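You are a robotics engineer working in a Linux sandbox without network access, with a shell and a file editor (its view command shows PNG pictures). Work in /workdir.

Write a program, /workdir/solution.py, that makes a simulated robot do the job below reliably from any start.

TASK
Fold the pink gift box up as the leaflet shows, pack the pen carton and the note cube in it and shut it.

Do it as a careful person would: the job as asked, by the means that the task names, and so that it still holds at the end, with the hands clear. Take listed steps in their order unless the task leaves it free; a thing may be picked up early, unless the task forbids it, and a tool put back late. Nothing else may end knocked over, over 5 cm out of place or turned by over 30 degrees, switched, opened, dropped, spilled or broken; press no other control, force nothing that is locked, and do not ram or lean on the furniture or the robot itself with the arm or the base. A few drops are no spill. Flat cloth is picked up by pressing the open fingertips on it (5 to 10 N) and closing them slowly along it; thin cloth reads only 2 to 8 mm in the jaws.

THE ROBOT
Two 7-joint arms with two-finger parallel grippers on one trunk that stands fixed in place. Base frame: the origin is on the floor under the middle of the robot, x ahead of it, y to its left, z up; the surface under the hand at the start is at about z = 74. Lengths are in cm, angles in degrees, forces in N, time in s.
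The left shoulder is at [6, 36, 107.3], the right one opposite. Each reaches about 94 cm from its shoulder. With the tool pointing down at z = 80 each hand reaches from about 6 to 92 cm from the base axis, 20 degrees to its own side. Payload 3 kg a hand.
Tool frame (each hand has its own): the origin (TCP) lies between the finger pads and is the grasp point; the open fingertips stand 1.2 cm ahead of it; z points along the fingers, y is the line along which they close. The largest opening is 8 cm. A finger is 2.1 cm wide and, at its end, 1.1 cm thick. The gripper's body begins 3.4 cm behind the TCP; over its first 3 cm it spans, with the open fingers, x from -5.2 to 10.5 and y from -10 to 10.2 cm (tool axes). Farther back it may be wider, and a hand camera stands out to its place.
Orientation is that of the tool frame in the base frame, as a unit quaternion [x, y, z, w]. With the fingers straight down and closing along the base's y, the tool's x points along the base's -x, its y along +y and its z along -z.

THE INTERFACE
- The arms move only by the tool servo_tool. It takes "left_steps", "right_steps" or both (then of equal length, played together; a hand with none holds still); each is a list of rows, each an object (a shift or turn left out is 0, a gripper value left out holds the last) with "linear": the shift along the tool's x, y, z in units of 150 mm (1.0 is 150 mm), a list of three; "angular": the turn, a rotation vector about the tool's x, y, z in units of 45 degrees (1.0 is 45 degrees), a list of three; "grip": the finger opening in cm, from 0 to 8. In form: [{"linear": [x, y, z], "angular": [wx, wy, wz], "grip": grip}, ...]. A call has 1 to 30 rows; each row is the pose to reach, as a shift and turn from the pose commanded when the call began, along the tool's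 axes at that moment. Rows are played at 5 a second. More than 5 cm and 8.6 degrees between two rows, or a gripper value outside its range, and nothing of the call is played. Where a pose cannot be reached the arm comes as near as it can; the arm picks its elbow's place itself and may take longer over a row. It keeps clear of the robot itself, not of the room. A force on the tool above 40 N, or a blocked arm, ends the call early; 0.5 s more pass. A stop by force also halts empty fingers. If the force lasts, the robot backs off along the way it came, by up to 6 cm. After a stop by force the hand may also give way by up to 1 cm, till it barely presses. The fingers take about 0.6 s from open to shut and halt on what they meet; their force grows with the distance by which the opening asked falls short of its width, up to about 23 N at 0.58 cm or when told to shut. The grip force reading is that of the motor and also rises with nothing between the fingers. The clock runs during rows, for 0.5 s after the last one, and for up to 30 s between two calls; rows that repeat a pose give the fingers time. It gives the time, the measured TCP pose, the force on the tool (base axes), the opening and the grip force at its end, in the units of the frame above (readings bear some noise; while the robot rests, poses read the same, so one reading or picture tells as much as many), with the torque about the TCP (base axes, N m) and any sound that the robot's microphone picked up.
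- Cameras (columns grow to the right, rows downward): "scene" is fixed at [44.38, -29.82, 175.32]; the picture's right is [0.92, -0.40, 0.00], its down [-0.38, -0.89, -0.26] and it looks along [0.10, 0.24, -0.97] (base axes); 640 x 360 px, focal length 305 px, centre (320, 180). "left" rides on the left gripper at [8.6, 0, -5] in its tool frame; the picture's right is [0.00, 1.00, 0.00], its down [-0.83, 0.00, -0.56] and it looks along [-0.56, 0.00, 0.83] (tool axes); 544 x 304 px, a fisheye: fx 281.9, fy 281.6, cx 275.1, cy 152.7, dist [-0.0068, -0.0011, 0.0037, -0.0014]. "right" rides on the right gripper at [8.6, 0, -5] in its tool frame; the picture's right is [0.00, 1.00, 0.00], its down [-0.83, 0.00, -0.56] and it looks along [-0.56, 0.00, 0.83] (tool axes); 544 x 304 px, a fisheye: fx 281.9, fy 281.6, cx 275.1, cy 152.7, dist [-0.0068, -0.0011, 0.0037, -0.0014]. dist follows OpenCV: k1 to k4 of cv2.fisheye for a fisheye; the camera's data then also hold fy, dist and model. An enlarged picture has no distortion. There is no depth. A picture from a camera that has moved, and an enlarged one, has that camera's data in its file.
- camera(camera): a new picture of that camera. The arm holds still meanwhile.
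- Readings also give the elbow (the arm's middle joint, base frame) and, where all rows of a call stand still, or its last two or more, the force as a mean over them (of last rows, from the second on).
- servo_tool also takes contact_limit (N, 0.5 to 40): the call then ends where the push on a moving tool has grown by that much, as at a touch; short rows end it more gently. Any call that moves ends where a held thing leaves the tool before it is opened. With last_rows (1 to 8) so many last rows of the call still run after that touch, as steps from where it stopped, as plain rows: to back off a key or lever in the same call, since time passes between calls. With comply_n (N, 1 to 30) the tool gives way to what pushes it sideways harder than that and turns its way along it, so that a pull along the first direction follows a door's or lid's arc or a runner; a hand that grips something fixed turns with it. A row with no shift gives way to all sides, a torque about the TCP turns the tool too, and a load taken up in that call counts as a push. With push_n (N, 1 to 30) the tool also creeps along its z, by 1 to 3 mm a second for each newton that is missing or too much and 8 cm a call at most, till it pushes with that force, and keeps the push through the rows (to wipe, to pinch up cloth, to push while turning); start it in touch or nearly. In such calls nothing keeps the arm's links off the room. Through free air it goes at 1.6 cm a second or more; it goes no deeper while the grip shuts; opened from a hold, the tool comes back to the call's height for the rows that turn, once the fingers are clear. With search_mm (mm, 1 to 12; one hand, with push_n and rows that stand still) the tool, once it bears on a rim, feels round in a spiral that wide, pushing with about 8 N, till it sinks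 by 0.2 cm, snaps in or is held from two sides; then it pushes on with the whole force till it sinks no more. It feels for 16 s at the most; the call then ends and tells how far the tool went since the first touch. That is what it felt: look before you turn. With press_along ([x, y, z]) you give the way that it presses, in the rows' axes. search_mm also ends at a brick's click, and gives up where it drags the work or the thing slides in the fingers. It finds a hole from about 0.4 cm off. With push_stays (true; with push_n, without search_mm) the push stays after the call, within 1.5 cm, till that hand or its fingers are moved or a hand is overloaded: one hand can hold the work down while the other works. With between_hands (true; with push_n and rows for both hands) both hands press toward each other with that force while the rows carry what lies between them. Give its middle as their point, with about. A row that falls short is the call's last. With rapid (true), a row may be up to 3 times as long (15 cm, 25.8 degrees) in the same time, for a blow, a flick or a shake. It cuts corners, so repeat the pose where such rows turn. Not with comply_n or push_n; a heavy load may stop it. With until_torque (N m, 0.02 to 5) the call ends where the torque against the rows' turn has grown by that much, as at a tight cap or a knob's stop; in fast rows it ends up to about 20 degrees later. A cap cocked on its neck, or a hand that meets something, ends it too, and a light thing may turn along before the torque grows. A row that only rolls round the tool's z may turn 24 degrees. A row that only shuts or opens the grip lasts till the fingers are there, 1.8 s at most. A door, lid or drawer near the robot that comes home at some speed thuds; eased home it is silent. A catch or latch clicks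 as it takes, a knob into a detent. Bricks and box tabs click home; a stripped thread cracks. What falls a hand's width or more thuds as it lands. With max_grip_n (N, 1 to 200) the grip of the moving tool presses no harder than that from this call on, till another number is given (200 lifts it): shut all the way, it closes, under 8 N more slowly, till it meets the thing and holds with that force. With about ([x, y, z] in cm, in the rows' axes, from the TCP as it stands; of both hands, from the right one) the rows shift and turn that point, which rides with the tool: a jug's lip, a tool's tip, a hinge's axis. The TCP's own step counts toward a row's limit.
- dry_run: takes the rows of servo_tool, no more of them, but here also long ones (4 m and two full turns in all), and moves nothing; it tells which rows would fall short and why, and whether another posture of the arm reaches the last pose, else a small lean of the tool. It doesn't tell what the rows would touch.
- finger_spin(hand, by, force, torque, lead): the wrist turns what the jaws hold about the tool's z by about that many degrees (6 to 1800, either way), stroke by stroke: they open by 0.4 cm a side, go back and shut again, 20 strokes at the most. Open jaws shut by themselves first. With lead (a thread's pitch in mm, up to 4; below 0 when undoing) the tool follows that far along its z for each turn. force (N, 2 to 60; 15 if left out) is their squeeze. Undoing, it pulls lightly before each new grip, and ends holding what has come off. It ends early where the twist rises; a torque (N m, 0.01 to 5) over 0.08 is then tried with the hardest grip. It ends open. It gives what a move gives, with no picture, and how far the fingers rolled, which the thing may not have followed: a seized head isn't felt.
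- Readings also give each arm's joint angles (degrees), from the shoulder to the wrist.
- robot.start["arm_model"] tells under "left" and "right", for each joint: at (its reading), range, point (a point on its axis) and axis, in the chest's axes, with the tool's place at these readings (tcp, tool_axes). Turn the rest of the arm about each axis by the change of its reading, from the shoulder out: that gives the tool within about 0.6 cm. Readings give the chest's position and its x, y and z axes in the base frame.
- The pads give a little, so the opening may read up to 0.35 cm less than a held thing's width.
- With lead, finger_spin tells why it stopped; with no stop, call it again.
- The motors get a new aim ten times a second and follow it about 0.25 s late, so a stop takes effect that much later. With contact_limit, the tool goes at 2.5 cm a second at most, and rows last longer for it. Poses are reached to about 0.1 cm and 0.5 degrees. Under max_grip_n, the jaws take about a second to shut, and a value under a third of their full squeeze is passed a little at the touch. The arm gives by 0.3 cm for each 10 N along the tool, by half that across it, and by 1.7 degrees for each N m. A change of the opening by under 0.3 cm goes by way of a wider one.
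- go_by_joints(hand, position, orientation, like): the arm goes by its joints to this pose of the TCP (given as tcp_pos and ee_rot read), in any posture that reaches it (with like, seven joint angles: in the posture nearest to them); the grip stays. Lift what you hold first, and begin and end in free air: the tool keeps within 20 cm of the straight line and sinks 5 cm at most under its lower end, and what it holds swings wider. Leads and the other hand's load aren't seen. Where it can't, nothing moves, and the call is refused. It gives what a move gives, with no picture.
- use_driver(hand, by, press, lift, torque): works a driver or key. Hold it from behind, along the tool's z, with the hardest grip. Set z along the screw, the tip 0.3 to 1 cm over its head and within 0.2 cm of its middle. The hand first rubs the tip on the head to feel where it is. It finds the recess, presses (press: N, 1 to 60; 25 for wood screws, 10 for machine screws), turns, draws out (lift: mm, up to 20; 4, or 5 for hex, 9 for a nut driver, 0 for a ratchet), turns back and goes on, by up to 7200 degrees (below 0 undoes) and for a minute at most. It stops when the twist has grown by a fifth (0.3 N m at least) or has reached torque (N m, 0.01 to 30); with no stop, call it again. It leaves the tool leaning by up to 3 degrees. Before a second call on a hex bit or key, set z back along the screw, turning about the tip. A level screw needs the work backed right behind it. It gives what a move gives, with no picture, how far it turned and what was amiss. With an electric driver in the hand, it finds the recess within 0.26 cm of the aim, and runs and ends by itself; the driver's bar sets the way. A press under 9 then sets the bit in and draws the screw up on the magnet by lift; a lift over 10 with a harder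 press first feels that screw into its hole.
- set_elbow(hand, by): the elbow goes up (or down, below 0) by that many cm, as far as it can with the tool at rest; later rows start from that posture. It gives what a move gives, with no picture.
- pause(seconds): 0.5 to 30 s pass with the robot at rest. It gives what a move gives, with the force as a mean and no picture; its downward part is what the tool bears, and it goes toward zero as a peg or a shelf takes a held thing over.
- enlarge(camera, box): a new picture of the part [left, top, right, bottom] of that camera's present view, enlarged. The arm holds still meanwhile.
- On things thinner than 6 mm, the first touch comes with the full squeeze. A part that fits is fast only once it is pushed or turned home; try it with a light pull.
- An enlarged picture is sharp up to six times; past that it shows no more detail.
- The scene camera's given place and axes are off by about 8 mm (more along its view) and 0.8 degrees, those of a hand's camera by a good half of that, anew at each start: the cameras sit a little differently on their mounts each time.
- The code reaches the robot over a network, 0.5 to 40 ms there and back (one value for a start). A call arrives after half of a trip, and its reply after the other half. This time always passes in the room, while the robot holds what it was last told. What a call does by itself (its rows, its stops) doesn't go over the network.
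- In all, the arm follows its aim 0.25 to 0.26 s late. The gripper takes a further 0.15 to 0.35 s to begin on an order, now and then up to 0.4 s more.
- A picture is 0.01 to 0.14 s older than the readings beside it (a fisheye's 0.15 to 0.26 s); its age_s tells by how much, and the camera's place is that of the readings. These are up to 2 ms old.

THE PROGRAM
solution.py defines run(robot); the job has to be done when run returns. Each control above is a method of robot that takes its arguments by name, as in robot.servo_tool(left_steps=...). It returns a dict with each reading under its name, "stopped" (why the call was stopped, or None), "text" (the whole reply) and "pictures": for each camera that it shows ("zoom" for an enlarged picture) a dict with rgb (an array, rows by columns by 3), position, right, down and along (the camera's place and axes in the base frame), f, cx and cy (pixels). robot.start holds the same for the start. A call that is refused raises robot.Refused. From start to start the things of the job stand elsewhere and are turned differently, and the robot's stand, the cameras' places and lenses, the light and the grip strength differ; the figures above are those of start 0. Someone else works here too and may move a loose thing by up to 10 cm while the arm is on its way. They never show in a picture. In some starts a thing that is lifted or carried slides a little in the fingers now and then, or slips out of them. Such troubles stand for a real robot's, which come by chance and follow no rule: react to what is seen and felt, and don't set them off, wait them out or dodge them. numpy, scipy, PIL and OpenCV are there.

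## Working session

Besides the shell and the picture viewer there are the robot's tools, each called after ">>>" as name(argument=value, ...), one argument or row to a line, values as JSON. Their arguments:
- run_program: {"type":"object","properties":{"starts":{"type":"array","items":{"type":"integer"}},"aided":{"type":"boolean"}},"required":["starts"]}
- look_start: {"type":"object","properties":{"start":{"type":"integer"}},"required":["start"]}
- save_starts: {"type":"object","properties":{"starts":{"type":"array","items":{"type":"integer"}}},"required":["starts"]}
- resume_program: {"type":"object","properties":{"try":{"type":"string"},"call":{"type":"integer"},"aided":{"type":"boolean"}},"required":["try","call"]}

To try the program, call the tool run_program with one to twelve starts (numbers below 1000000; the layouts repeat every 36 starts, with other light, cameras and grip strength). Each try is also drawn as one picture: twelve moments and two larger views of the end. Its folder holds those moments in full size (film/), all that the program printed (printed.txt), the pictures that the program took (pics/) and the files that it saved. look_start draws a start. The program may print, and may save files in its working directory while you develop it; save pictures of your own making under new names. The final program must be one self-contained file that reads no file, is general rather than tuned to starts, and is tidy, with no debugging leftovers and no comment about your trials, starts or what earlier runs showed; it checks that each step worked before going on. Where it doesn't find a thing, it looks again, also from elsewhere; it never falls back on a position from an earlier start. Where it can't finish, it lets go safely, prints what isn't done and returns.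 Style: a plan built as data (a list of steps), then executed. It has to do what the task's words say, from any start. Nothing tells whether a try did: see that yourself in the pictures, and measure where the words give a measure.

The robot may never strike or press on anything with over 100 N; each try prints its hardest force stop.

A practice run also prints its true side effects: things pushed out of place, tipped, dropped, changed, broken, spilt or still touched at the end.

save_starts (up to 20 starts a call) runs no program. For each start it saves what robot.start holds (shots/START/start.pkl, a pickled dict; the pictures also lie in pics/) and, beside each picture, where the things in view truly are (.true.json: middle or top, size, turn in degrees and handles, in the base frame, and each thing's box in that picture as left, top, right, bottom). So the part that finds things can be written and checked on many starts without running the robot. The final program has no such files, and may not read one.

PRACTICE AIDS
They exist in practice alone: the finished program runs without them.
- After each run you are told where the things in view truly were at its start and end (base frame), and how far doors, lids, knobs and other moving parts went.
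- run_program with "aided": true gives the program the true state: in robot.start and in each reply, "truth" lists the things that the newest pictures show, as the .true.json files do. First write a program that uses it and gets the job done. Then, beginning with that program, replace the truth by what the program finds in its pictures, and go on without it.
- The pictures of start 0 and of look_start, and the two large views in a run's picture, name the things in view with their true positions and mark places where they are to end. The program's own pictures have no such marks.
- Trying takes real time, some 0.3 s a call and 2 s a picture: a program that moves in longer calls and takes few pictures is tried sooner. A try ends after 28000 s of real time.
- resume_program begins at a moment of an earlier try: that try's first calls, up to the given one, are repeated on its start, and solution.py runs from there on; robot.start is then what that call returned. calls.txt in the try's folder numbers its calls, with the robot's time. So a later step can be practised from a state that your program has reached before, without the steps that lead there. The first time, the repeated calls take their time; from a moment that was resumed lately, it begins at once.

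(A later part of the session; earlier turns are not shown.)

```bash
cd /workdir; cat dev/st1.py
```

```text
def away(lean): 
    c,s=cs(lean); return frame([0,-s,-c],x=[0,1,0])
def vert(x): return frame([0,0,-1],x=[x[0],x[1],0])
def wall(a,sg=1):
    c,s=cs(a); return frame([0,c,-s],x=[sg,0,0])
def farc(b,a,p0,s=1.3,d=0,u=0):
    p=p0 if a<100 else p0+(a-100)*.3; c,sn=cs(a); w=np.array([-c,sn]); n=np.array([-sn,-c]); cp,sp=cs(p); t=np.array([cp,-sp]); x=np.array([sp,cp])
    H=np.array([-5.9,.15])+(.15+d)*n
    q=H+5.5*w+s*t-1.05*x if a<p else H+(5.5-s)*w+1.05*x*np.clip((a-p-90)/5,-1,1)
    return b.pose((u,q[0],q[1]),front(p))
def garc(b,a,u,sg,r=3.6,g=None,dz=0):
    c,s=cs(a); return b.pose((u,-5.9-r*c,.15+r*s+dz),wall(a,sg),off=(0,0,0),g=g)
def stageA1(b):
    b.go(left=[b.pose((-13,8,12),vert((-1,0)),g=6),b.pose((-8,8,10),vert((0,1))),b.pose((0,2,6),away(20))],
         right=[b.pose((16,0,14),vert((1,0)),g=0),b.pose((12,-14,12),vert((.5,1))),b.pose((3,-14,6),front(45))],say=False); b.J('left'); b.J('right')
def stageA2(b):
    b.press('left',(0,0,.7),away(20),6,.8); b.angles()
    b.go(right=[b.pose((0,-13.2,2),front(45)),b.pose((0,-13.2,-2),front(45)),farc(b,0,45,d=.3)],v=2)
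    b.go(right=[farc(b,a,45) for a in range(0,46,5)]+[farc(b,a,45-(a-45)/5) for a in range(50,101,5)]+[(None,)]*2); b.angles()
    b.go(right=[farc(b,a,35) for a in range(100,40,-10)]+[b.pose((0,-12.5,4),front(40))]); b.angles()
    b.go(left=[b.rel('left',(0,0,1.5))],say=False)
    b.go(left=[b.pose((-8,3,10),away(10),g=0),b.pose((-14,-3,12),vert((-1,0)))],right=[b.pose((4,-14,10),front(60),g=4),garc(b,52,7.5,1,9)],say=False); b.J('right')
    b.go(right=[garc(b,52,7.5,1)],v=1.5); b.go(right=[garc(b,52,7.5,1,g=0)]*5); b.angles()
    b.go(right=[garc(b,a,7.5,1,dz=.15) for a in np.linspace(52,120,11)]+[(None,)]); b.angles()
    def edge(a,d=0):
        c,s=cs(a); return b.pose((-7.5,-5.9-5.5*c,.15+5.5*s-.15*c+d),vert((-1,0)))
    b.go(left=[edge(120,4),edge(120,1)]); b.go(left=[edge(120)]*2,v=.4); b.angles()
    b.go(right=[garc(b,120,7.5,1,g=2.5)]*4+[garc(b,120,7.5,1,9),b.pose((14,-3,12),vert((1,0)))],v=2); b.angles()
    b.go(left=[edge(a) for a in range(120,169,4)]+[(None,)]*15); b.angles()
    b.go(left=[edge(a) for a in range(168,89,-6)]+[edge(90,3)]); b.angles()
def stageA3(b):
    def edge(a,d=0):
        c,s=cs(a); return b.pose((-7.5,-5.9-5.5*c-.45,.15+5.5*s-.15*c-.15+d),vert((-1,0)))
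    b.go(left=[edge(120,4),edge(120,1)]); b.go(left=[edge(120)]*2,v=.4); b.angles()
    b.go(right=[garc(b,120,7.5,1,g=2.5)]*4+[garc(b,120,7.5,1,9),b.pose((14,-3,12),vert((1,0)))],v=2); b.angles()
    b.go(left=[edge(a) for a in range(120,145,4)]+[(None,)]); b.angles()
    b.note(b.r.pause(seconds=20)); log(b.last['left_contact_force']); b.angles()
    b.go(left=[edge(a) for a in range(144,89,-6)]+[edge(90,3)]); b.angles()
def stageB1(b):
    b.go(left=[garc(b,82,-3,-1,9,g=5),garc(b,82,-3,-1)],right=[b.pose((26,10,16),side(1,60),g=0),b.pose((16,25,8),side(1,35))],v=3); b.go(left=[garc(b,82,-3,-1,g=0)]*5); b.cam('right'); b.angles()
    for a in (65,50,40):
        b.go(left=[garc(b,a,-3,-1,dz=.3 if a>45 else 1)]*2); b.angles()
def lift(b,th,a,u=7.5,r=3.6,sg=1,dz=.15,g=None):
    c,s=cs(th); c2,s2=cs(th+a); return b.pose((u,5.9-11.8*c-r*c2,.15+dz+11.8*s+r*s2),wall(th+a,sg),off=(0,0,0),g=g)
def outw(sg,lean):
    c,s=cs(lean); return frame([-sg*s,0,-c],x=[sg,0,0])
def chain(b,th,u=0,d=0):
    c,s=cs(th); L=21.85 if th<80 else 21.85-1.6*min(1,(th-80)/20)
    return b.pose((u,5.9+L*c+1.2+d,max(.5,.15+20.25*s-(1.2 if th<50 else 0))),D)
def stageB2(b):
    b.go(right=[garc(b,a,7.5,1,dz=.15) for a in np.linspace(120,66,8)]); b.angles()
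    b.go(left=[b.pose((-12,8,10),vert((-1,1)),g=3),b.pose((-6,9,5),away(15))])
    b.press('left',(-6,9,.55),away(15),3,.8); b.angles()
    b.go(right=[lift(b,th,66-th*.25) for th in range(0,61,5)]+[(None,)]*5); b.angles()
    b.go(right=[lift(b,th,66-th*.25) for th in range(60,24,-5)]); b.angles()
    b.go(left=[b.rel('left',(0,0,2))],v=1,say=False); b.angles()
    b.go(left=[b.pose((-12,14,20),vert((-1,1)),g=0),b.pose((-16,18,20),vert((-1,-1)))]); b.angles()
    b.go(right=[lift(b,th,66-th*.25,dz=0) for th in range(25,-1,-5)]); b.angles()
    b.go(right=[garc(b,66,7.5,1,g=3)]*4+[garc(b,66,7.5,1,9),b.pose((18.5,0,10),outw(1,12),g=7)],v=2); b.cam('left'); b.cam('scene'); b.angles()
def stageB3(b):
    b.press('right',(18.5,1,.55),outw(1,12),7,.8); b.angles()
    b.go(left=[b.pose((-3,30,18),D),chain(b,15,0,2)]); b.J('left')
    b.go(left=[chain(b,th) for th in range(15,91,5)]); b.cam('scene'); b.angles()
    b.go(left=[chain(b,th) for th in range(90,131,5)]); b.angles()
    b.go(left=[chain(b,th) for th in range(130,146,3)]); b.cam('scene'); b.angles()
def hands(sg): return ('left','right') if sg<0 else ('right','left')
def anch(b,sg,a,th=0,dz=0,g=None,r=3.6,u=5.5,lean=12):
    c,s=cs(th); c2,s2=cs(th+a)
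    return b.pose((-sg*u,5.9-11.8*c-r*c2,.15+dz+11.8*s+r*s2),wall(th+a,-sg)*Ry(-lean),off=(0,0,0),g=g)
def earpt(sg,t,e,wa,r=3.7,h=1.7):
    c,s=cs(wa); ce,se=cs(e); w=np.array([0,t*c,s]); n=np.array([0,-t*s,c]); U=np.array([sg,0,0])
    return np.array([sg*9.49,t*5.9,.15])+h*w+r*(U*ce+n*se)+.15*(U*se-n*ce)
def earpose(b,sg,t,e,wa,g):
    q=earpt(sg,t,e,wa); k=np.clip((e-80)/20,0,1)
    return b.pose((q[0]+sg*.6,q[1]-t*(g/2+k*1.0),max(1.7,q[2]-.7)),side(sg,35),g=g)
def stageB4(b):
    b.note(b.r.pause(seconds=12))
    b.go(left=[chain(b,th) for th in range(145,69,-5)]+[b.pose((-3,17,24),D)]); b.angles()
    b.go(right=[b.rel('right',(0,0,3))],say=False)
def grab(b,sg,a0,a1):
    W,A=hands(sg)
    b.go(**{A:[anch(b,sg,a0,r=10,g=5),anch(b,sg,a0)]},v=3); b.go(**{A:[anch(b,sg,a0,g=0)]*4}); b.go(**{A:[anch(b,sg,a,dz=-.3) for a in np.linspace(a0,a1,5)]}); b.angles()
def ears(b,sg,bw=76):
    W,A=hands(sg)
    p=earpose(b,sg,-1,-25,88,4.4)
    b.go(**{W:[(p[0]+b.B.apply([sg*6,0,8]),p[1],4.4),(p[0]+b.B.apply([sg*4,0,0]),p[1]),p]}); b.J(W)
    b.go(**{W:[earpose(b,sg,-1,e,88,4.4) for e in range(-20,71,10)]+[earpose(b,sg,-1,e,88,g) for e,g in((80,3.5),(90,3),(100,2.5),(110,2.5),(120,2.5),(125,2.5),(125,2.5))]}); b.angles()
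    p=earpose(b,sg,1,-25,bw,7)
    b.go(**{W:[b.pose((sg*17,-2,2),side(sg,35),g=7),(p[0]+b.B.apply([sg*4,0,0]),p[1]),p]},v=3); b.angles(); b.cam(W)
    b.go(**{W:[earpose(b,sg,1,e,bw,np.interp(e,(0,50),(7,4.4))) for e in list(range(-20,126,10))+[125]*2]}); b.angles()
    b.note(b.r.pause(seconds=4))
    b.go(**{W:[b.pose((sg*16,0,2.5),side(sg,35),g=4.4),b.pose((sg*25,-3.6,4),side(sg,45),g=0)]},v=2); b.angles(); b.cam(W)
def ears(b,sg,bw=76):
    W,A=hands(sg); S=side(sg,35)
    p=earpose(b,sg,-1,-25,88,3)
    b.go(**{W:[(p[0]+b.B.apply([sg*6,0,8]),p[1],3),(p[0]+b.B.apply([sg*4,0,0]),p[1]),p]}); b.J(W)
    b.go(**{W:[earpose(b,sg,-1,e,88,3) for e in list(range(-20,81,10))+[80]*3]}); b.angles()
    p=earpose(b,sg,1,-25,bw,7)
    b.go(**{W:[b.pose((sg*17,-1,2),S),b.pose((sg*17,1,2),S,g=7),(p[0]+b.B.apply([sg*4,0,0]),p[1]),p]},v=3); b.angles(); b.cam(W)
    b.go(**{W:[earpose(b,sg,1,e,bw,np.interp(e,(0,50),(7,2))) for e in list(range(-20,81,10))+[80]*3]}); b.angles()
    b.go(**{W:[b.pose((sg*16.5,1,2),S),b.pose((sg*16.5,.2,2),S,g=8)]+[(None,)]*3},v=3); b.angles(); b.cam(W)
    b.go(**{W:[b.pose((sg*u,.2,2),S,g=g) for u,g in((14,8),(13,8),(12.3,7.5),(11.6,6.5),(11,5.5),(10.3,4.8),(9.6,4.4),(9,4.4),(8.3,4.4),(8.3,4.4))]},v=1); b.angles()
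    b.note(b.r.pause(seconds=4))
    b.go(**{W:[b.pose((sg*16,0,2.5),S,g=4.4),b.pose((sg*25,-3.6,4),side(sg,45),g=0)]},v=2); b.angles(); b.cam(W)
def sarc(b,sg,a,p=45,s=1.5,v=-3.3):
    c,sn=cs(a); w=np.array([c,sn]); n=np.array([sn,-c]); cp,sp=cs(p); t=np.array([-cp,-sp]); x=np.array([-sp,cp])
    H=np.array([9.83,.15])+.15*n
    q=H+11.6*w+s*t-1.05*x if a<p else H+(11.6-s)*w-1.05*x
    return b.pose((sg*q[0],v,max(q[1],1.1)),side(sg,p))
def raiseflap(b,sg):
    W,A=hands(sg); S=side(sg,45)
    b.go(**{A:[anch(b,sg,a,th) for a,th in((80,0),(72,0),(68,7),(65,14),(63,20))]}); b.angles()
    b.go(**{W:[b.pose((sg*24,-3.5,1.1),S),b.pose((sg*20.3,-3.5,1.1),S)]},v=1); b.angles(); b.cam(W)
    b.go(**{A:[anch(b,sg,a,th,dz) for a,th,dz in((65,14,0),(68,7,0),(73,0,-.3),(73,0,-.3))]}); b.angles()
    b.go(**{W:[sarc(b,sg,a) for a in range(16,89,4)]+[(None,)]*3}); b.angles(); b.cam(W)
    b.go(**{W:[sarc(b,sg,a) for a in range(80,35,-10)]+[b.pose((sg*24,-3,9),S)]}); b.angles()
def dpose(b,sg,pad,z,g=4.6,v=0): return b.pose((sg*(pad+g/2),v,z),D,g=g)
def roll(b,sg):
    W,A=hands(sg)
    def E(a): c,s=cs(a); return dpose(b,sg,9.83+11.5*c+1.25,.15+11.5*s-1.3)
    b.go(**{W:[b.pose((sg*27,0,11),D,g=4.6),E(25)]}); b.J(W)
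    b.go(**{W:[E(a) for a in range(30,86,5)]}); b.angles()
    b.go(**{A:[anch(b,sg,a,0,-.3) for a in (78,83,87)]}); b.angles()
    b.go(**{W:[dpose(b,sg,*x) for x in((10.85,10.3),(9.3,10),(7.9,9.1))]},v=.6); b.angles()
    b.go(**{W:[dpose(b,sg,*x) for x in((7,7.8),(6.7,6.4))]},v=.6); b.angles(); b.cam(W)
    b.go(**{W:[dpose(b,sg,*x) for x in((6.3,5.2),(6.3,4))]},v=.6); b.angles()
    b.go(**{W:[dpose(b,sg,6.4,2.6)]},v=.6); b.angles(); b.cam(W)
    b.go(**{W:[dpose(b,sg,10.5-g if g>2 else 9.49-g/2,2.6,g) for g in(4,3.5,3,2.5,2,2,2)]}); b.angles()
    b.go(**{W:[b.pose((sg*9.49,0,2.6),D,g=0)]*6}); b.angles(); b.cam(W)
    b.go(**{W:[b.pose((sg*9.49,0,2.6),D,g=4)]*5}); b.angles(); b.cam(W)
def edge(b,a,d=0):
    c,s=cs(a); return b.pose((-7.5,-5.9-5.5*c-.45,.15+5.5*s-.15*c-.15+d),vert((-1,0)))
def stageB2(b):
    b.go(right=[garc(b,a,7.5,1,dz=.15) for a in np.linspace(120,60,8)]); b.angles()
    b.go(left=[b.pose((-12,8,10),vert((-1,1)),g=3),b.pose((-6,9,5),away(15))],say=False)
    b.press('left',(-6,9,.55),away(15),3,.8)
    b.go(right=[lift(b,th,60-th*.15) for th in range(0,61,5)]+[(None,)]*5); b.angles()
    b.go(right=[lift(b,th,60-th*.15) for th in range(60,24,-5)],say=False)
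    b.go(left=[b.rel('left',(0,0,2))],v=1,say=False)
    b.go(left=[b.pose((-10,8,14),vert((-1,1)),g=0),b.pose((-14,-3,12),vert((-1,0)))],say=False)
    b.go(right=[lift(b,th,60-th*.15,dz=0) for th in range(25,-1,-5)]+[garc(b,a,7.5,1,dz=.15) for a in np.linspace(60,120,9)]+[(None,)]); b.angles()
    b.go(left=[edge(b,120,4),edge(b,120,1)],say=False); b.go(left=[edge(b,120)]*2,v=.4)
    b.go(right=[garc(b,120,7.5,1,g=2.5)]*4+[garc(b,120,7.5,1,9),b.pose((18.5,0,10),outw(1,12),g=7)],v=2); b.angles()
    b.go(left=[edge(b,a) for a in range(120,145,4)]+[(None,)]); b.angles()
    b.press('right',(18.5,1,.55),outw(1,12),7,.8)
    b.note(b.r.pause(seconds=14)); b.angles()
    b.go(left=[edge(b,a) for a in range(144,83,-6)]+[edge(b,84,5),b.pose((-8,10,16),vert((-1,-1)))]); b.angles()
def stageB3(b):
    b.go(left=[b.pose((-3,30,16),D),chain(b,15,0,2)],say=False)
    b.go(left=[chain(b,th) for th in range(15,131,5)]+[chain(b,th) for th in range(133,149,3)]); b.angles()
def ears(b,sg,bw=76):
    W,A=hands(sg); S=side(sg,35)
    p=earpose(b,sg,-1,-25,88,3)
    b.go(**{W:[(p[0]+b.B.apply([sg*6,0,8]),p[1],3),(p[0]+b.B.apply([sg*4,0,0]),p[1]),p]+[earpose(b,sg,-1,e,88,3) for e in list(range(-20,71,10))+[70]*4]}); b.angles()
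    p=earpose(b,sg,1,-25,bw,7)
    b.go(**{W:[b.pose((sg*17,-1,2),S),b.pose((sg*17,1,2),S,g=7),(p[0]+b.B.apply([sg*4,0,0]),p[1]),p]},v=3,say=False)
    b.go(**{W:[earpose(b,sg,1,e,bw,np.interp(e,(0,50),(7,2))) for e in list(range(-20,81,10))+[80]*3]}); b.angles()
    b.go(**{W:[b.pose((sg*16.5,1,2),S),b.pose((sg*16.5,.2,2),S,g=8)]+[(None,)]*3},v=3,say=False)
    b.go(**{W:[b.pose((sg*u,.2,1.8),S,g=g) for u,g in((14,8),(13,8),(12.3,7.5),(11.6,6.5),(11,6),(10.3,5.4),(9.6,5.4),(9,5.4),(8.7,5.4),(8.7,5.4))]},v=1); b.angles()
    b.note(b.r.pause(seconds=4))
    b.go(**{W:[b.pose((sg*16,0,2.5),S,g=4.4),b.pose((sg*25,-3.6,4),side(sg,45),g=0)]},v=2); b.angles()
def raiseflap(b,sg):
    W,A=hands(sg); S=side(sg,45)
    b.go(**{A:[anch(b,sg,a,th) for a,th in((80,0),(76,0),(72,7),(70,14),(68,20))]},say=False)
    b.go(**{W:[b.pose((sg*24,-3.5,1.1),S),b.pose((sg*21.1,-3.5,1.1),S)]},v=1); b.angles()
    b.go(**{A:[anch(b,sg,a,th,dz) for a,th,dz in((70,14,0),(72,7,0),(73,0,-.3),(73,0,-.3))]}); b.angles()
    b.go(**{W:[sarc(b,sg,a) for a in range(16,89,4)]+[(None,)]*3}); b.angles()
    b.go(**{W:[sarc(b,sg,a) for a in range(80,35,-10)]+[b.pose((sg*24,-3,9),S)]},say=False)
def knee(b,sg):
    W,A=hands(sg)
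    def E(a): c,s=cs(a); return dpose(b,sg,9.83+11.5*c+1.25,.15+11.5*s-1.3,v=-1)
    b.go(**{W:[b.pose((sg*27,0,11),D,g=4.6),E(25)]+[E(a) for a in range(30,86,5)]},say=False)
    b.go(**{A:[anch(b,sg,a,0,-.3) for a in (78,83,88)]}); b.angles()
    b.go(**{W:[dpose(b,sg,*x,v=-1) for x in((10.85,10.3),(9.3,10),(7.9,9.1),(7,7.8),(6.7,6.8))]},v=.6); b.angles()
def lidup(b,sg):
    W,A=hands(sg); V=vert((-sg,0))
    b.go(**{A:[anch(b,sg,88,g=4)]*4+[anch(b,sg,88,r=10),b.pose((-sg*8,-4,25),V,g=0),b.pose((-sg*6.5,18,25),V),b.pose((-sg*6.5,18,18),V)]}); b.angles()
    b.go(**{A:[b.pose((-sg*6.5,12,19.5),V),b.pose((-sg*6.5,6.6,20),V),(None,)]},v=1); b.angles(); b.cam(W)
def lock(b,sg):
    W,A=hands(sg)
    for x in((6.4,5.6),(6.3,4.8),(6.3,4),(6.4,2.6)):
        r=b.go(**{W:[dpose(b,sg,*x,v=-1)]},v=.4,contact_limit=15); b.angles()
        if r['stopped']: break
    b.cam(W)
    if r['stopped']: return
    b.go(**{W:[dpose(b,sg,10.5-g if g>2 else 9.49-g/2,2.6,g,v=-1) for g in(4,3.5,3,2.5,2,2,2)]}); b.angles()
    b.go(**{W:[b.pose((sg*9.49,-1,2.6),D,g=0)]*6}); b.angles(); b.cam(W)
    b.go(**{W:[b.pose((sg*9.49,-1,2.6),D,g=4)]*5}); b.angles(); b.cam(W)
def ears2(b,sg,bw=76):
    W,A=hands(sg); S=side(sg,35)
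    p=earpose(b,sg,-1,-25,88,3)
    b.go(**{W:[(p[0]+b.B.apply([sg*6,0,8]),p[1],3),(p[0]+b.B.apply([sg*4,0,0]),p[1]),p]+[earpose(b,sg,-1,e,88,3) for e in list(range(-20,71,10))+[70]*3]}); b.angles()
    p=earpose(b,sg,1,-25,bw,7)
    b.go(**{W:[b.pose((sg*17,-1,2),S),b.pose((sg*17,1,2),S,g=7),(p[0]+b.B.apply([sg*4,0,0]),p[1]),p]},v=3,say=False)
    b.go(**{W:[earpose(b,sg,1,e,bw,np.interp(e,(0,50),(7,2))) for e in list(range(-20,81,10))+[80]*3]}); b.angles()
    b.go(**{W:[b.pose((sg*16.5,1,2),S),b.pose((sg*16.5,0,2),S,g=7.2)]+[(None,)]*3},v=3,say=False)
    b.go(**{W:[b.pose((sg*10.2,0,1.8),S),(None,)]},v=1); b.angles()
    for u in (9.5,9.1):
        b.go(**{W:[b.pose((sg*u,0,1.8),S),(None,)]},v=.4); b.angles()
    b.note(b.r.pause(seconds=4))
    b.go(**{W:[b.pose((sg*16,0,2.5),S),b.pose((sg*25,-3.6,4),side(sg,45),g=0)]},v=2); b.angles()
def lock2(b,sg):
    W,A=hands(sg)
    r=b.go(**{W:[dpose(b,sg,*x,v=-1) for x in((6.4,5.6),(6.3,4.8),(6.3,4),(6.4,2.6))]},v=.4,contact_limit=15); b.angles()
    if r['stopped']: return
    b.go(**{W:[dpose(b,sg,10.5-g,2.6,g,v=-1) for g in(4,3.5,3,3,3)]}); b.angles()
    b.go(**{W:[dpose(b,sg,7.4,1.1,3,v=-1)]},v=.3,contact_limit=10); b.angles()
    b.go(**{W:[b.pose((sg*9.3,-1,1.1),D,g=0)]*12}); b.angles()
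    b.go(**{W:[b.pose((sg*9.4,-1,1.1),D,g=3)]*5}); b.angles()
def Dt(t): c,s=cs(t); return frame([0,s,-c],x=[0,-1,0])
def wing(b,sg,hold=6,gend=0):
    W,A=hands(sg); S=side(sg,35); g=5.5
    def F(u,v,z,g=g): return b.pose((sg*(u+.6),v+1.1+g/2,z),S,g=g)
    b.go(**{W:[b.pose((sg*22,6,14),S,g=g),F(18,8.2,11.5),F(12.3,8.2,11.5)]}); b.J(W); b.cam(W); b.angles()
    for seg in (((12.3,6,11.5),(12.2,4.6,11.5)),((11.8,3.4,11.5),(11,2.4,11.8)),((9.9,1.8,12.4),(8.6,1.8,13)),((7.4,2,13),(6.3,2.3,13))):
        b.go(**{W:[F(*x) for x in seg]+[(None,)]},v=.7); b.angles()
    b.go(**{W:[b.pose((sg*6.9,6.3,13),S,g=x) for x in (5,4,3,2,gend,gend,gend,gend,gend)]}); b.angles()
    b.note(b.r.pause(seconds=hold)); b.angles(); log(b.last[W+'_finger_gap'])
    b.go(**{W:[b.pose((sg*6.9,5,13),S,g=5)]*3+[b.pose((sg*16,5,16),S)]},v=2); b.cam(W); b.angles()
def fgrip(b,sg,lam,t,r=1.2,g=None,u=5):
    c,s=cs(lam); ct,st=cs(t); Hv=np.interp(lam,(80,90),(6.42,5.95))
    return b.pose((sg*u,Hv+11.45*c-r*st,5.63+11.45*s+r*ct),wall(90-t,sg),g=g)
def pick(b,h,name,psi0,z,g0,sym):
    t=b.T[name]; c=t['centre']; a=t['yaw']
    Rs=[frame([0,0,-1],x=[*cs(a+k*sym),0]) for k in range(360//sym)]
    R=min(Rs,key=lambda R:abs(split(h,R)[2]-psi0)); P=lambda zz:(np.array([c[0],c[1],74+zz+1.2]),R)
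    b.go(**{h:[(*P(14),g0),P(z)]},say=False); b.go(**{h:[(*P(z),0)]*5}); b.go(**{h:[P(12)]},v=3)
    b.note(b.r.pause(seconds=1.5)); log('weight',b.last[h+'_contact_force'])
def pack(b):
    R=wall(74,-1); h='left'
    pick(b,h,'pen carton',90,.7,7,180)
    b.J(h); b.go(left=[b.pose((-24,-6,16),vert((-1,0))),b.pose((0,-7,13),vert((-1,0)))],v=3); b.J(h); b.go(left=[b.pose((0,-3,11),R),b.pose((0,-.5,7.5),R)],v=3); b.J(h)
    b.go(left=[b.pose((0,.3,6),R),b.pose((0,.3,3),R),(None,)],v=.7,contact_limit=6); b.cam('scene'); b.angles(); log(b.T['pen carton'])
    b.go(left=[(None,None,4.9)]*4+[b.pose((0,-.3,6.5),R),b.pose((0,-7,14),R)],v=1.5); b.cam(h); b.angles(); log(b.T['pen carton'])
    b.go(left=[b.pose((-6,-12,16),vert((-1,0)),g=6),b.pose((-4,-12,16),D),b.pose((0,-3.8,10),D),b.pose((0,-3.8,1.3),D)],v=3)
    b.go(left=[b.pose((0,.25,1.3),D),(None,)],v=.5); b.angles()
    b.go(left=[b.pose((0,-1,1.5),D),b.pose((0,-2,12),D),b.pose((-26,-8,16),D)],v=3); b.cam('scene'); b.angles(); log(b.T['pen carton'])
    h='right'; pick(b,h,'note cube',0,1,7.6,90)
    b.go(right=[b.pose((20,-4,14),D),b.pose((0,-1.8,12),D),b.pose((0,-1.8,5),D)],v=3); b.go(right=[b.pose((0,-1.8,1.3),D),(None,)],v=.7); b.angles()
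    b.go(right=[(None,None,6.5)]*4+[b.pose((0,-2,12),D),b.pose((26,-8,16),D)],v=3); b.cam('scene'); b.angles(); log(b.T['note cube'])
def flapfold(b,sg=-1):
    W,A=hands(sg); f=lambda *a,**k: fgrip(b,sg,*a,u=0,**k)
    b.jump(W,b.pose((sg*22,4,28),D),HOME[W]); b.go(**{W:[b.pose((sg*14,8,28),vert((sg,0)),g=7),f(57,-12,r=8,g=7),f(57,-12,r=1.4)]}); b.J(W); b.angles()
    b.go(**{W:[f(57,-12,r=1.4,g=0)]*6}); b.cam(W); b.angles()
    for seg in (((62,-4),(68,4),(74,12),(80,20),(85,28),(88,34)),((88,40),(88,48),(88,55)),((88,62),(88,68)),((88,72),(88,76),(88,80))):
        b.go(**{W:[f(*x) for x in seg]+[(None,)]}); b.angles()
    b.J(W); b.note(b.r.pause(seconds=3))
    b.go(**{W:[f(88,65),f(88,50),f(88,45,g=4),(None,),(None,),f(88,45,r=9)]},v=2); b.cam(W); b.angles()
HOME={'left':[10,20,0,125,0,40,10],'right':[-10,20,0,125,0,40,-10]}
def cup(b,sg,phi,th,a,c,u=0):
    H=np.array([6.3,5.63]); d=np.array([-cs(phi)[0],cs(phi)[1]]); n=np.array([d[1],-d[0]]); f=np.array([-cs(phi-th)[0],cs(phi-th)[1]]); m=np.array([f[1],-f[0]])
    C=H+11.45*d; Bk=C-a*d+.15*n; Fr=C+c*f+.15*m; y=Bk-Fr; t=np.degrees(np.arctan2(y[1],y[0])); M=(Bk+Fr)/2
    return b.pose((u,M[0],M[1]),wall(90-t,sg),g=np.linalg.norm(y))
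def close(b,sg=-1):
    W,A=hands(sg); p=cup(b,sg,86,100,1.2,3.3); p=(p[0]+b.B.apply([0,.3,0]),p[1],p[2]+.6)
    b.go(**{W:[b.pose((0,0,27),wall(80,sg)),(p[0]+[0,0,6],p[1],p[2])]}); b.J(W)
    b.go(**{W:[(p[0]+[0,0,2],p[1]),(None,)]},v=1); b.angles()
    b.go(**{W:[p,(None,)]},v=.7); b.angles()
    for seg in (((84,100,1.3,3.3),(76,100,1.6,3.3),(68,100,1.9,3.3)),((60,100,2.2,3.3),(50,102,3,3.2),(40,104,4,3)),((33,106,4.7,2.9),(27,106,5.3,2.8)),((22,106,5.7,2.8),(17,102,6,2.8))):
        b.go(**{W:[cup(b,sg,*x) for x in seg]+[(None,)]},v=1); b.angles()
    b.cam('scene')
    def press(phi,r=6.3): c,s=cs(phi); return b.pose((0,6.3-r*c-4,5.78+r*s),wall(90,sg),g=8)
    b.go(**{W:[press(16),(None,),(None,)]},v=1); b.angles()
    b.go(**{W:[press(-6)]},v=.3,contact_limit=8); b.angles()
    b.note(b.r.pause(seconds=10)); b.angles()
    b.go(**{W:[b.rel(W,(0,0,10))]},v=1); b.cam(W); b.angles()
    b.note(b.r.pause(seconds=10)); b.cam(W); b.angles()
def fgrip(b,sg,lam,t,r=1.4,g=None,u=4,lean=12):
    c,s=cs(lam); ct,st=cs(t); Hv=np.interp(lam,(80,90),(6.42,5.95))
    return b.pose((sg*u,Hv+11.45*c-r*st,5.63+11.45*s+r*ct),wall(90-t,sg)*Ry(-lean),g=g)
def flap2(b,sg=-1):
    W,A=hands(sg); f=lambda *a,**k: fgrip(b,sg,*a,**k); an=lambda **k: anch(b,sg,88,u=2.5,lean=15,**k)
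    b.jump(A,b.pose((-sg*26,-8,22),D),HOME[A])
    b.go(**{A:[b.pose((-sg*12,-14,18),vert((-sg,0)),g=3),an(r=9),an(r=4.5)]},v=3); b.go(**{A:[an(r=4.5,g=0)]*5+[an(r=4.5,dz=-.4)]*2})
    b.jump(W,b.pose((sg*24,4,28),D),HOME[W]); b.go(**{W:[b.pose((sg*16,10,28),vert((sg,0)),g=7),f(60,-14,r=8,g=7),f(60,-14)]}); b.J(W)
    b.go(**{W:[f(60,-14,g=0)]*6}); b.cam('scene'); b.angles()
    for seg in (((55,-10),(50,-5),(45,0)),((40,6),(35,12),(30,18)),((26,24),(22,30),(20,35))):
        b.go(**{W:[f(*x) for x in seg]+[(None,)]}); b.angles()
    b.J(W); b.note(b.r.pause(seconds=2)); b.cam('scene')
    b.go(**{W:[f(35,30),f(50,25),f(65,25),f(78,35),f(78,35),f(58,25),f(58,25,g=5),(None,),(None,),f(58,25,r=9)]},v=2); b.cam(W); b.angles()
def flap3(b,sg,hv=6.2,hold=1):
    W,A=hands(sg); V=vert((sg,0)); S=side(-sg,35); g=3.8
    def O(v,z,g=g): return b.pose((sg*1,v+hv-6.2+1.1+g/2,z),V,g=g)
    b.go(**{W:[b.pose((sg*10,-8,26),V,g=g),b.pose((sg*3,11,26),V),O(8,20.3)]}); b.J(W)
    for seg in (((6.5,20.3),(5.6,20.3),(4.7,20)),((4,19.5),(3.4,18.85),(2.6,18.1)),((2,17.23),(2.05,16.3),(2.15,15.3)),((2.2,14.5),(2.2,13.8))):
        b.go(**{W:[O(*x) for x in seg]+[(None,)]},v=.7); b.angles()
    b.go(**{W:[b.pose((sg*1,hv+.2-x/2 if x>1 else hv-.15,13.8),V,g=x) for x in (3.2,2.6,2,1.4,0,0,0,0,0)]}); b.angles()
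    b.note(b.r.pause(seconds=hold)); b.angles()
def lidpush(b,phi,r,lean=15,u=0,d=0):
    c,s=cs(phi); H=np.array([np.interp(phi,(95,115),(5.9,6.45)),5.63]); P=H+r*np.array([-c,s])+(.15+d)*np.array([s,c]); cl,sl=cs(lean)
    x=np.array([cl,-sl]); z=np.array([-sl,-cl]); T=P+1.05*x*np.clip((phi-lean)/4,-1,1)+z*np.interp(phi,(90-lean-8,90-lean+5),(0,.9))
    return b.pose((u,T[0],T[1]),away(lean))
def flappush(b,phi,th,c0=3.8,p=35,d=0):
    c,s=cs(phi); cf,sf=cs(phi-th); C=np.array([5.9-11.45*c,5.63+11.45*s]); P=C+c0*np.array([-cf,sf])+(.15+d)*np.array([sf,cf]); cp,sp=cs(p)
    T=P-1.05*np.array([sp,cp])*np.clip((th-phi-(90-p))/5,-1,1)
    return b.pose((0,T[0],T[1]),front(p))
def close2(b,F='right',B='left'):
    S=front(35)
    b.go(**{F:[b.pose((0,-12,8),S,g=4),b.pose((0,-7.5,6.2),S),b.pose((0,-6.2,5.8),S)]},v=2); b.J(F)
    p=lidpush(b,128,11.45,d=1)
    b.go(**{B:[(p[0]+[0,0,9],p[1],0),p]}); b.J(B); b.cam('scene'); b.angles()
    for seg in (((120,11.45),(110,11.45),(100,11.45),(90,11.45)),((80,11.45),(72,11),(66,9.5),(60,8)),((55,6.5),(50,5.5),(46,5))):
        b.go(**{B:[lidpush(b,*x) for x in seg]+[(None,)]},v=1); b.angles()
    b.go(**{F:[b.pose((0,-7.5,6.5),S),b.pose((0,-11,9),S),b.pose((0,-11,14),S),flappush(b,46,50,d=.5)]},v=2); b.cam(F); b.angles()
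    for seg in (((44,58),(42,66),(40,74)),((38,82),(36,90),(35,98)),((33,104),(29,106,3.6),(25,106,3.4)),((21,106,3.1),(17,104,2.5))):
        b.go(**{F:[flappush(b,*x) for x in seg]+[(None,)],B:[lidpush(b,x[0],5) for x in seg]},v=2); b.angles()
    b.cam(F)
    b.go(**{F:[b.rel(F,(0,-4,3))]},v=1); b.angles()
    b.go(**{B:[lidpush(b,12,5),lidpush(b,-10,5)]},v=.3,contact_limit=15); b.angles()
    b.note(b.r.pause(seconds=3)); b.angles()
    b.go(**{B:[b.rel(B,(0,0,8))]},v=1); b.cam(F); b.angles()
    b.note(b.r.pause(seconds=5)); b.angles()
def sync(b,*hs):
    for h in hs: b.cmd[h]=b.meas(h)
def flap2(b,sg=-1):
    W,A=hands(sg); f=lambda *a,**k: fgrip(b,sg,*a,u=2.5,lean=7,**k)
    b.go(**{W:[b.pose((sg*12,6.3,28),vert((sg,0)),g=5),f(87,0,r=7,g=5),(None,)]}); sync(b,W); b.go(**{W:[f(87,0)]}); b.J(W)
    b.go(**{W:[f(87,0,g=0)]*6}); b.cam('scene'); b.angles()
    for seg in (((80,0),(72,0),(64,0),(56,2)),((48,4),(40,7),(32,10)),((26,13),(20,16),(14,19))):
        b.go(**{W:[f(*x) for x in seg]+[(None,)]}); b.angles()
    b.J(W); b.note(b.r.pause(seconds=1))
    b.go(**{W:[f(28,18),f(42,16),f(54,15),f(54,15,g=4),(None,),(None,),f(54,15,r=9)]},v=2); b.cam(W); b.angles()
def pick(b,h,name,psi0,z,g0,sym,lean=0):
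    t=b.T[name]; c=t['centre']; a=t['yaw']
    Rs=[frame([0,0,-1],x=[*cs(a+k*sym),0]) for k in range(360//sym)]
    R=min(Rs,key=lambda R:abs(split(h,R)[2]-psi0))*Ry(-lean); P=lambda zz:(np.array([c[0],c[1],74+zz])-R.apply([0,0,1.2]),R)
    b.go(**{h:[(*P(14),g0),P(4),(None,)]},say=False); sync(b,h); b.go(**{h:[P(z)]+[(*P(z),0)]*5}); b.go(**{h:[P(12)]},v=3)
def pack(b):
    R=vert((-1,0)); h='left'
    pick(b,h,'pen carton',90,.9,7,180)
    b.go(left=[b.pose((-24,-6,16),R),b.pose((0,-5,12),R),b.pose((0,-2.2,8),R),(None,)],v=3); sync(b,h); b.J(h)
    b.go(left=[b.pose((0,-2.1,3.7),R),(None,)],v=.7); b.cam('scene'); b.angles(); log(b.T['pen carton'])
    b.go(left=[(None,None,4.7)]*4+[b.pose((0,-2.1,6.5),R),b.pose((0,-6,14),R)],v=1.5); b.cam(h); b.angles(); log(b.T['pen carton'])
    b.go(left=[b.pose((-28,-6,18),R)],say=False)
    h='right'; pick(b,h,'note cube',0,1.4,7.6,90,12); R=D*Ry(-12)
    b.go(right=[b.pose((22,-4,14),R),b.pose((0,-2,10),R),b.pose((0,2.7,6),R),(None,)],v=3); sync(b,h); b.go(right=[b.pose((0,2.9,2),R),(None,)],v=.7); b.angles()
    b.go(right=[(None,None,6.5)]*4+[b.pose((0,1.8,7),R),b.pose((0,-6,12),R)],v=3); b.cam(h); b.angles(); log(b.T['note cube'])
def close2(b,F='right',B='left'):
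    S=front(35); f=lambda v,z,g=None: b.pose((0,v,z),S,g=g)
    b.go(**{F:[f(-12,8,4),f(-8,6.4),(None,)]},v=2); sync(b,F); b.go(**{F:[f(-6.2,5.7)]}); b.J(F)
    p=lidpush(b,136,11.45,d=1)
    b.go(**{B:[(p[0]+[0,0,9],p[1],0),p,(None,)]}); sync(b,B); b.J(B); b.cam('scene'); b.angles()
    for seg in (((128,11.45),(120,11.45),(110,11.45),(100,11.45),(90,11.45)),((80,11.45),(72,11),(66,9.5),(60,8)),((55,7),(50,6.3),(46,6))):
        b.go(**{B:[lidpush(b,*x) for x in seg]+[(None,)]},v=1); b.angles()
    b.go(**{F:[f(-7.5,6.1),f(-12,7),f(-13,10.3)]},v=2)
    b.go(**{B:[lidpush(b,38,6),lidpush(b,31,6),(None,)]},v=.5); b.cam(F); b.angles()
    for seg in (((-10,10.3),(-8.5,10.1)),((-7.5,9.7),(-6.5,9.3)),((-5.9,9),(-5.4,8.9))):
        b.go(**{F:[f(*x) for x in seg]+[(None,)]},v=.6); b.angles()
    for seg in (((27,-5.5,8.2),(23,-5.6,7.4)),((19,-5.8,6.7),(15,-5.85,6.1))):
        b.go(**{F:[f(*x[1:]) for x in seg]+[(None,)],B:[lidpush(b,x[0],6) for x in seg]},v=2); b.angles()
    b.cam(F)
    b.go(**{F:[b.rel(F,(0,-3,0)),(None,)]},v=1); b.cam(F); b.angles()
    for a in range(6):
        b.go(**{B:[b.rel(B,(0,0,-.5)),(None,)]},v=.3); b.angles()
        if b.last[B+'_contact_force'][2]>18: break
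    b.note(b.r.pause(seconds=3)); b.angles()
    b.go(**{B:[b.rel(B,(0,0,8))]},v=1); b.cam(F); b.angles()
    b.note(b.r.pause(seconds=10)); b.cam('scene'); b.angles()
```

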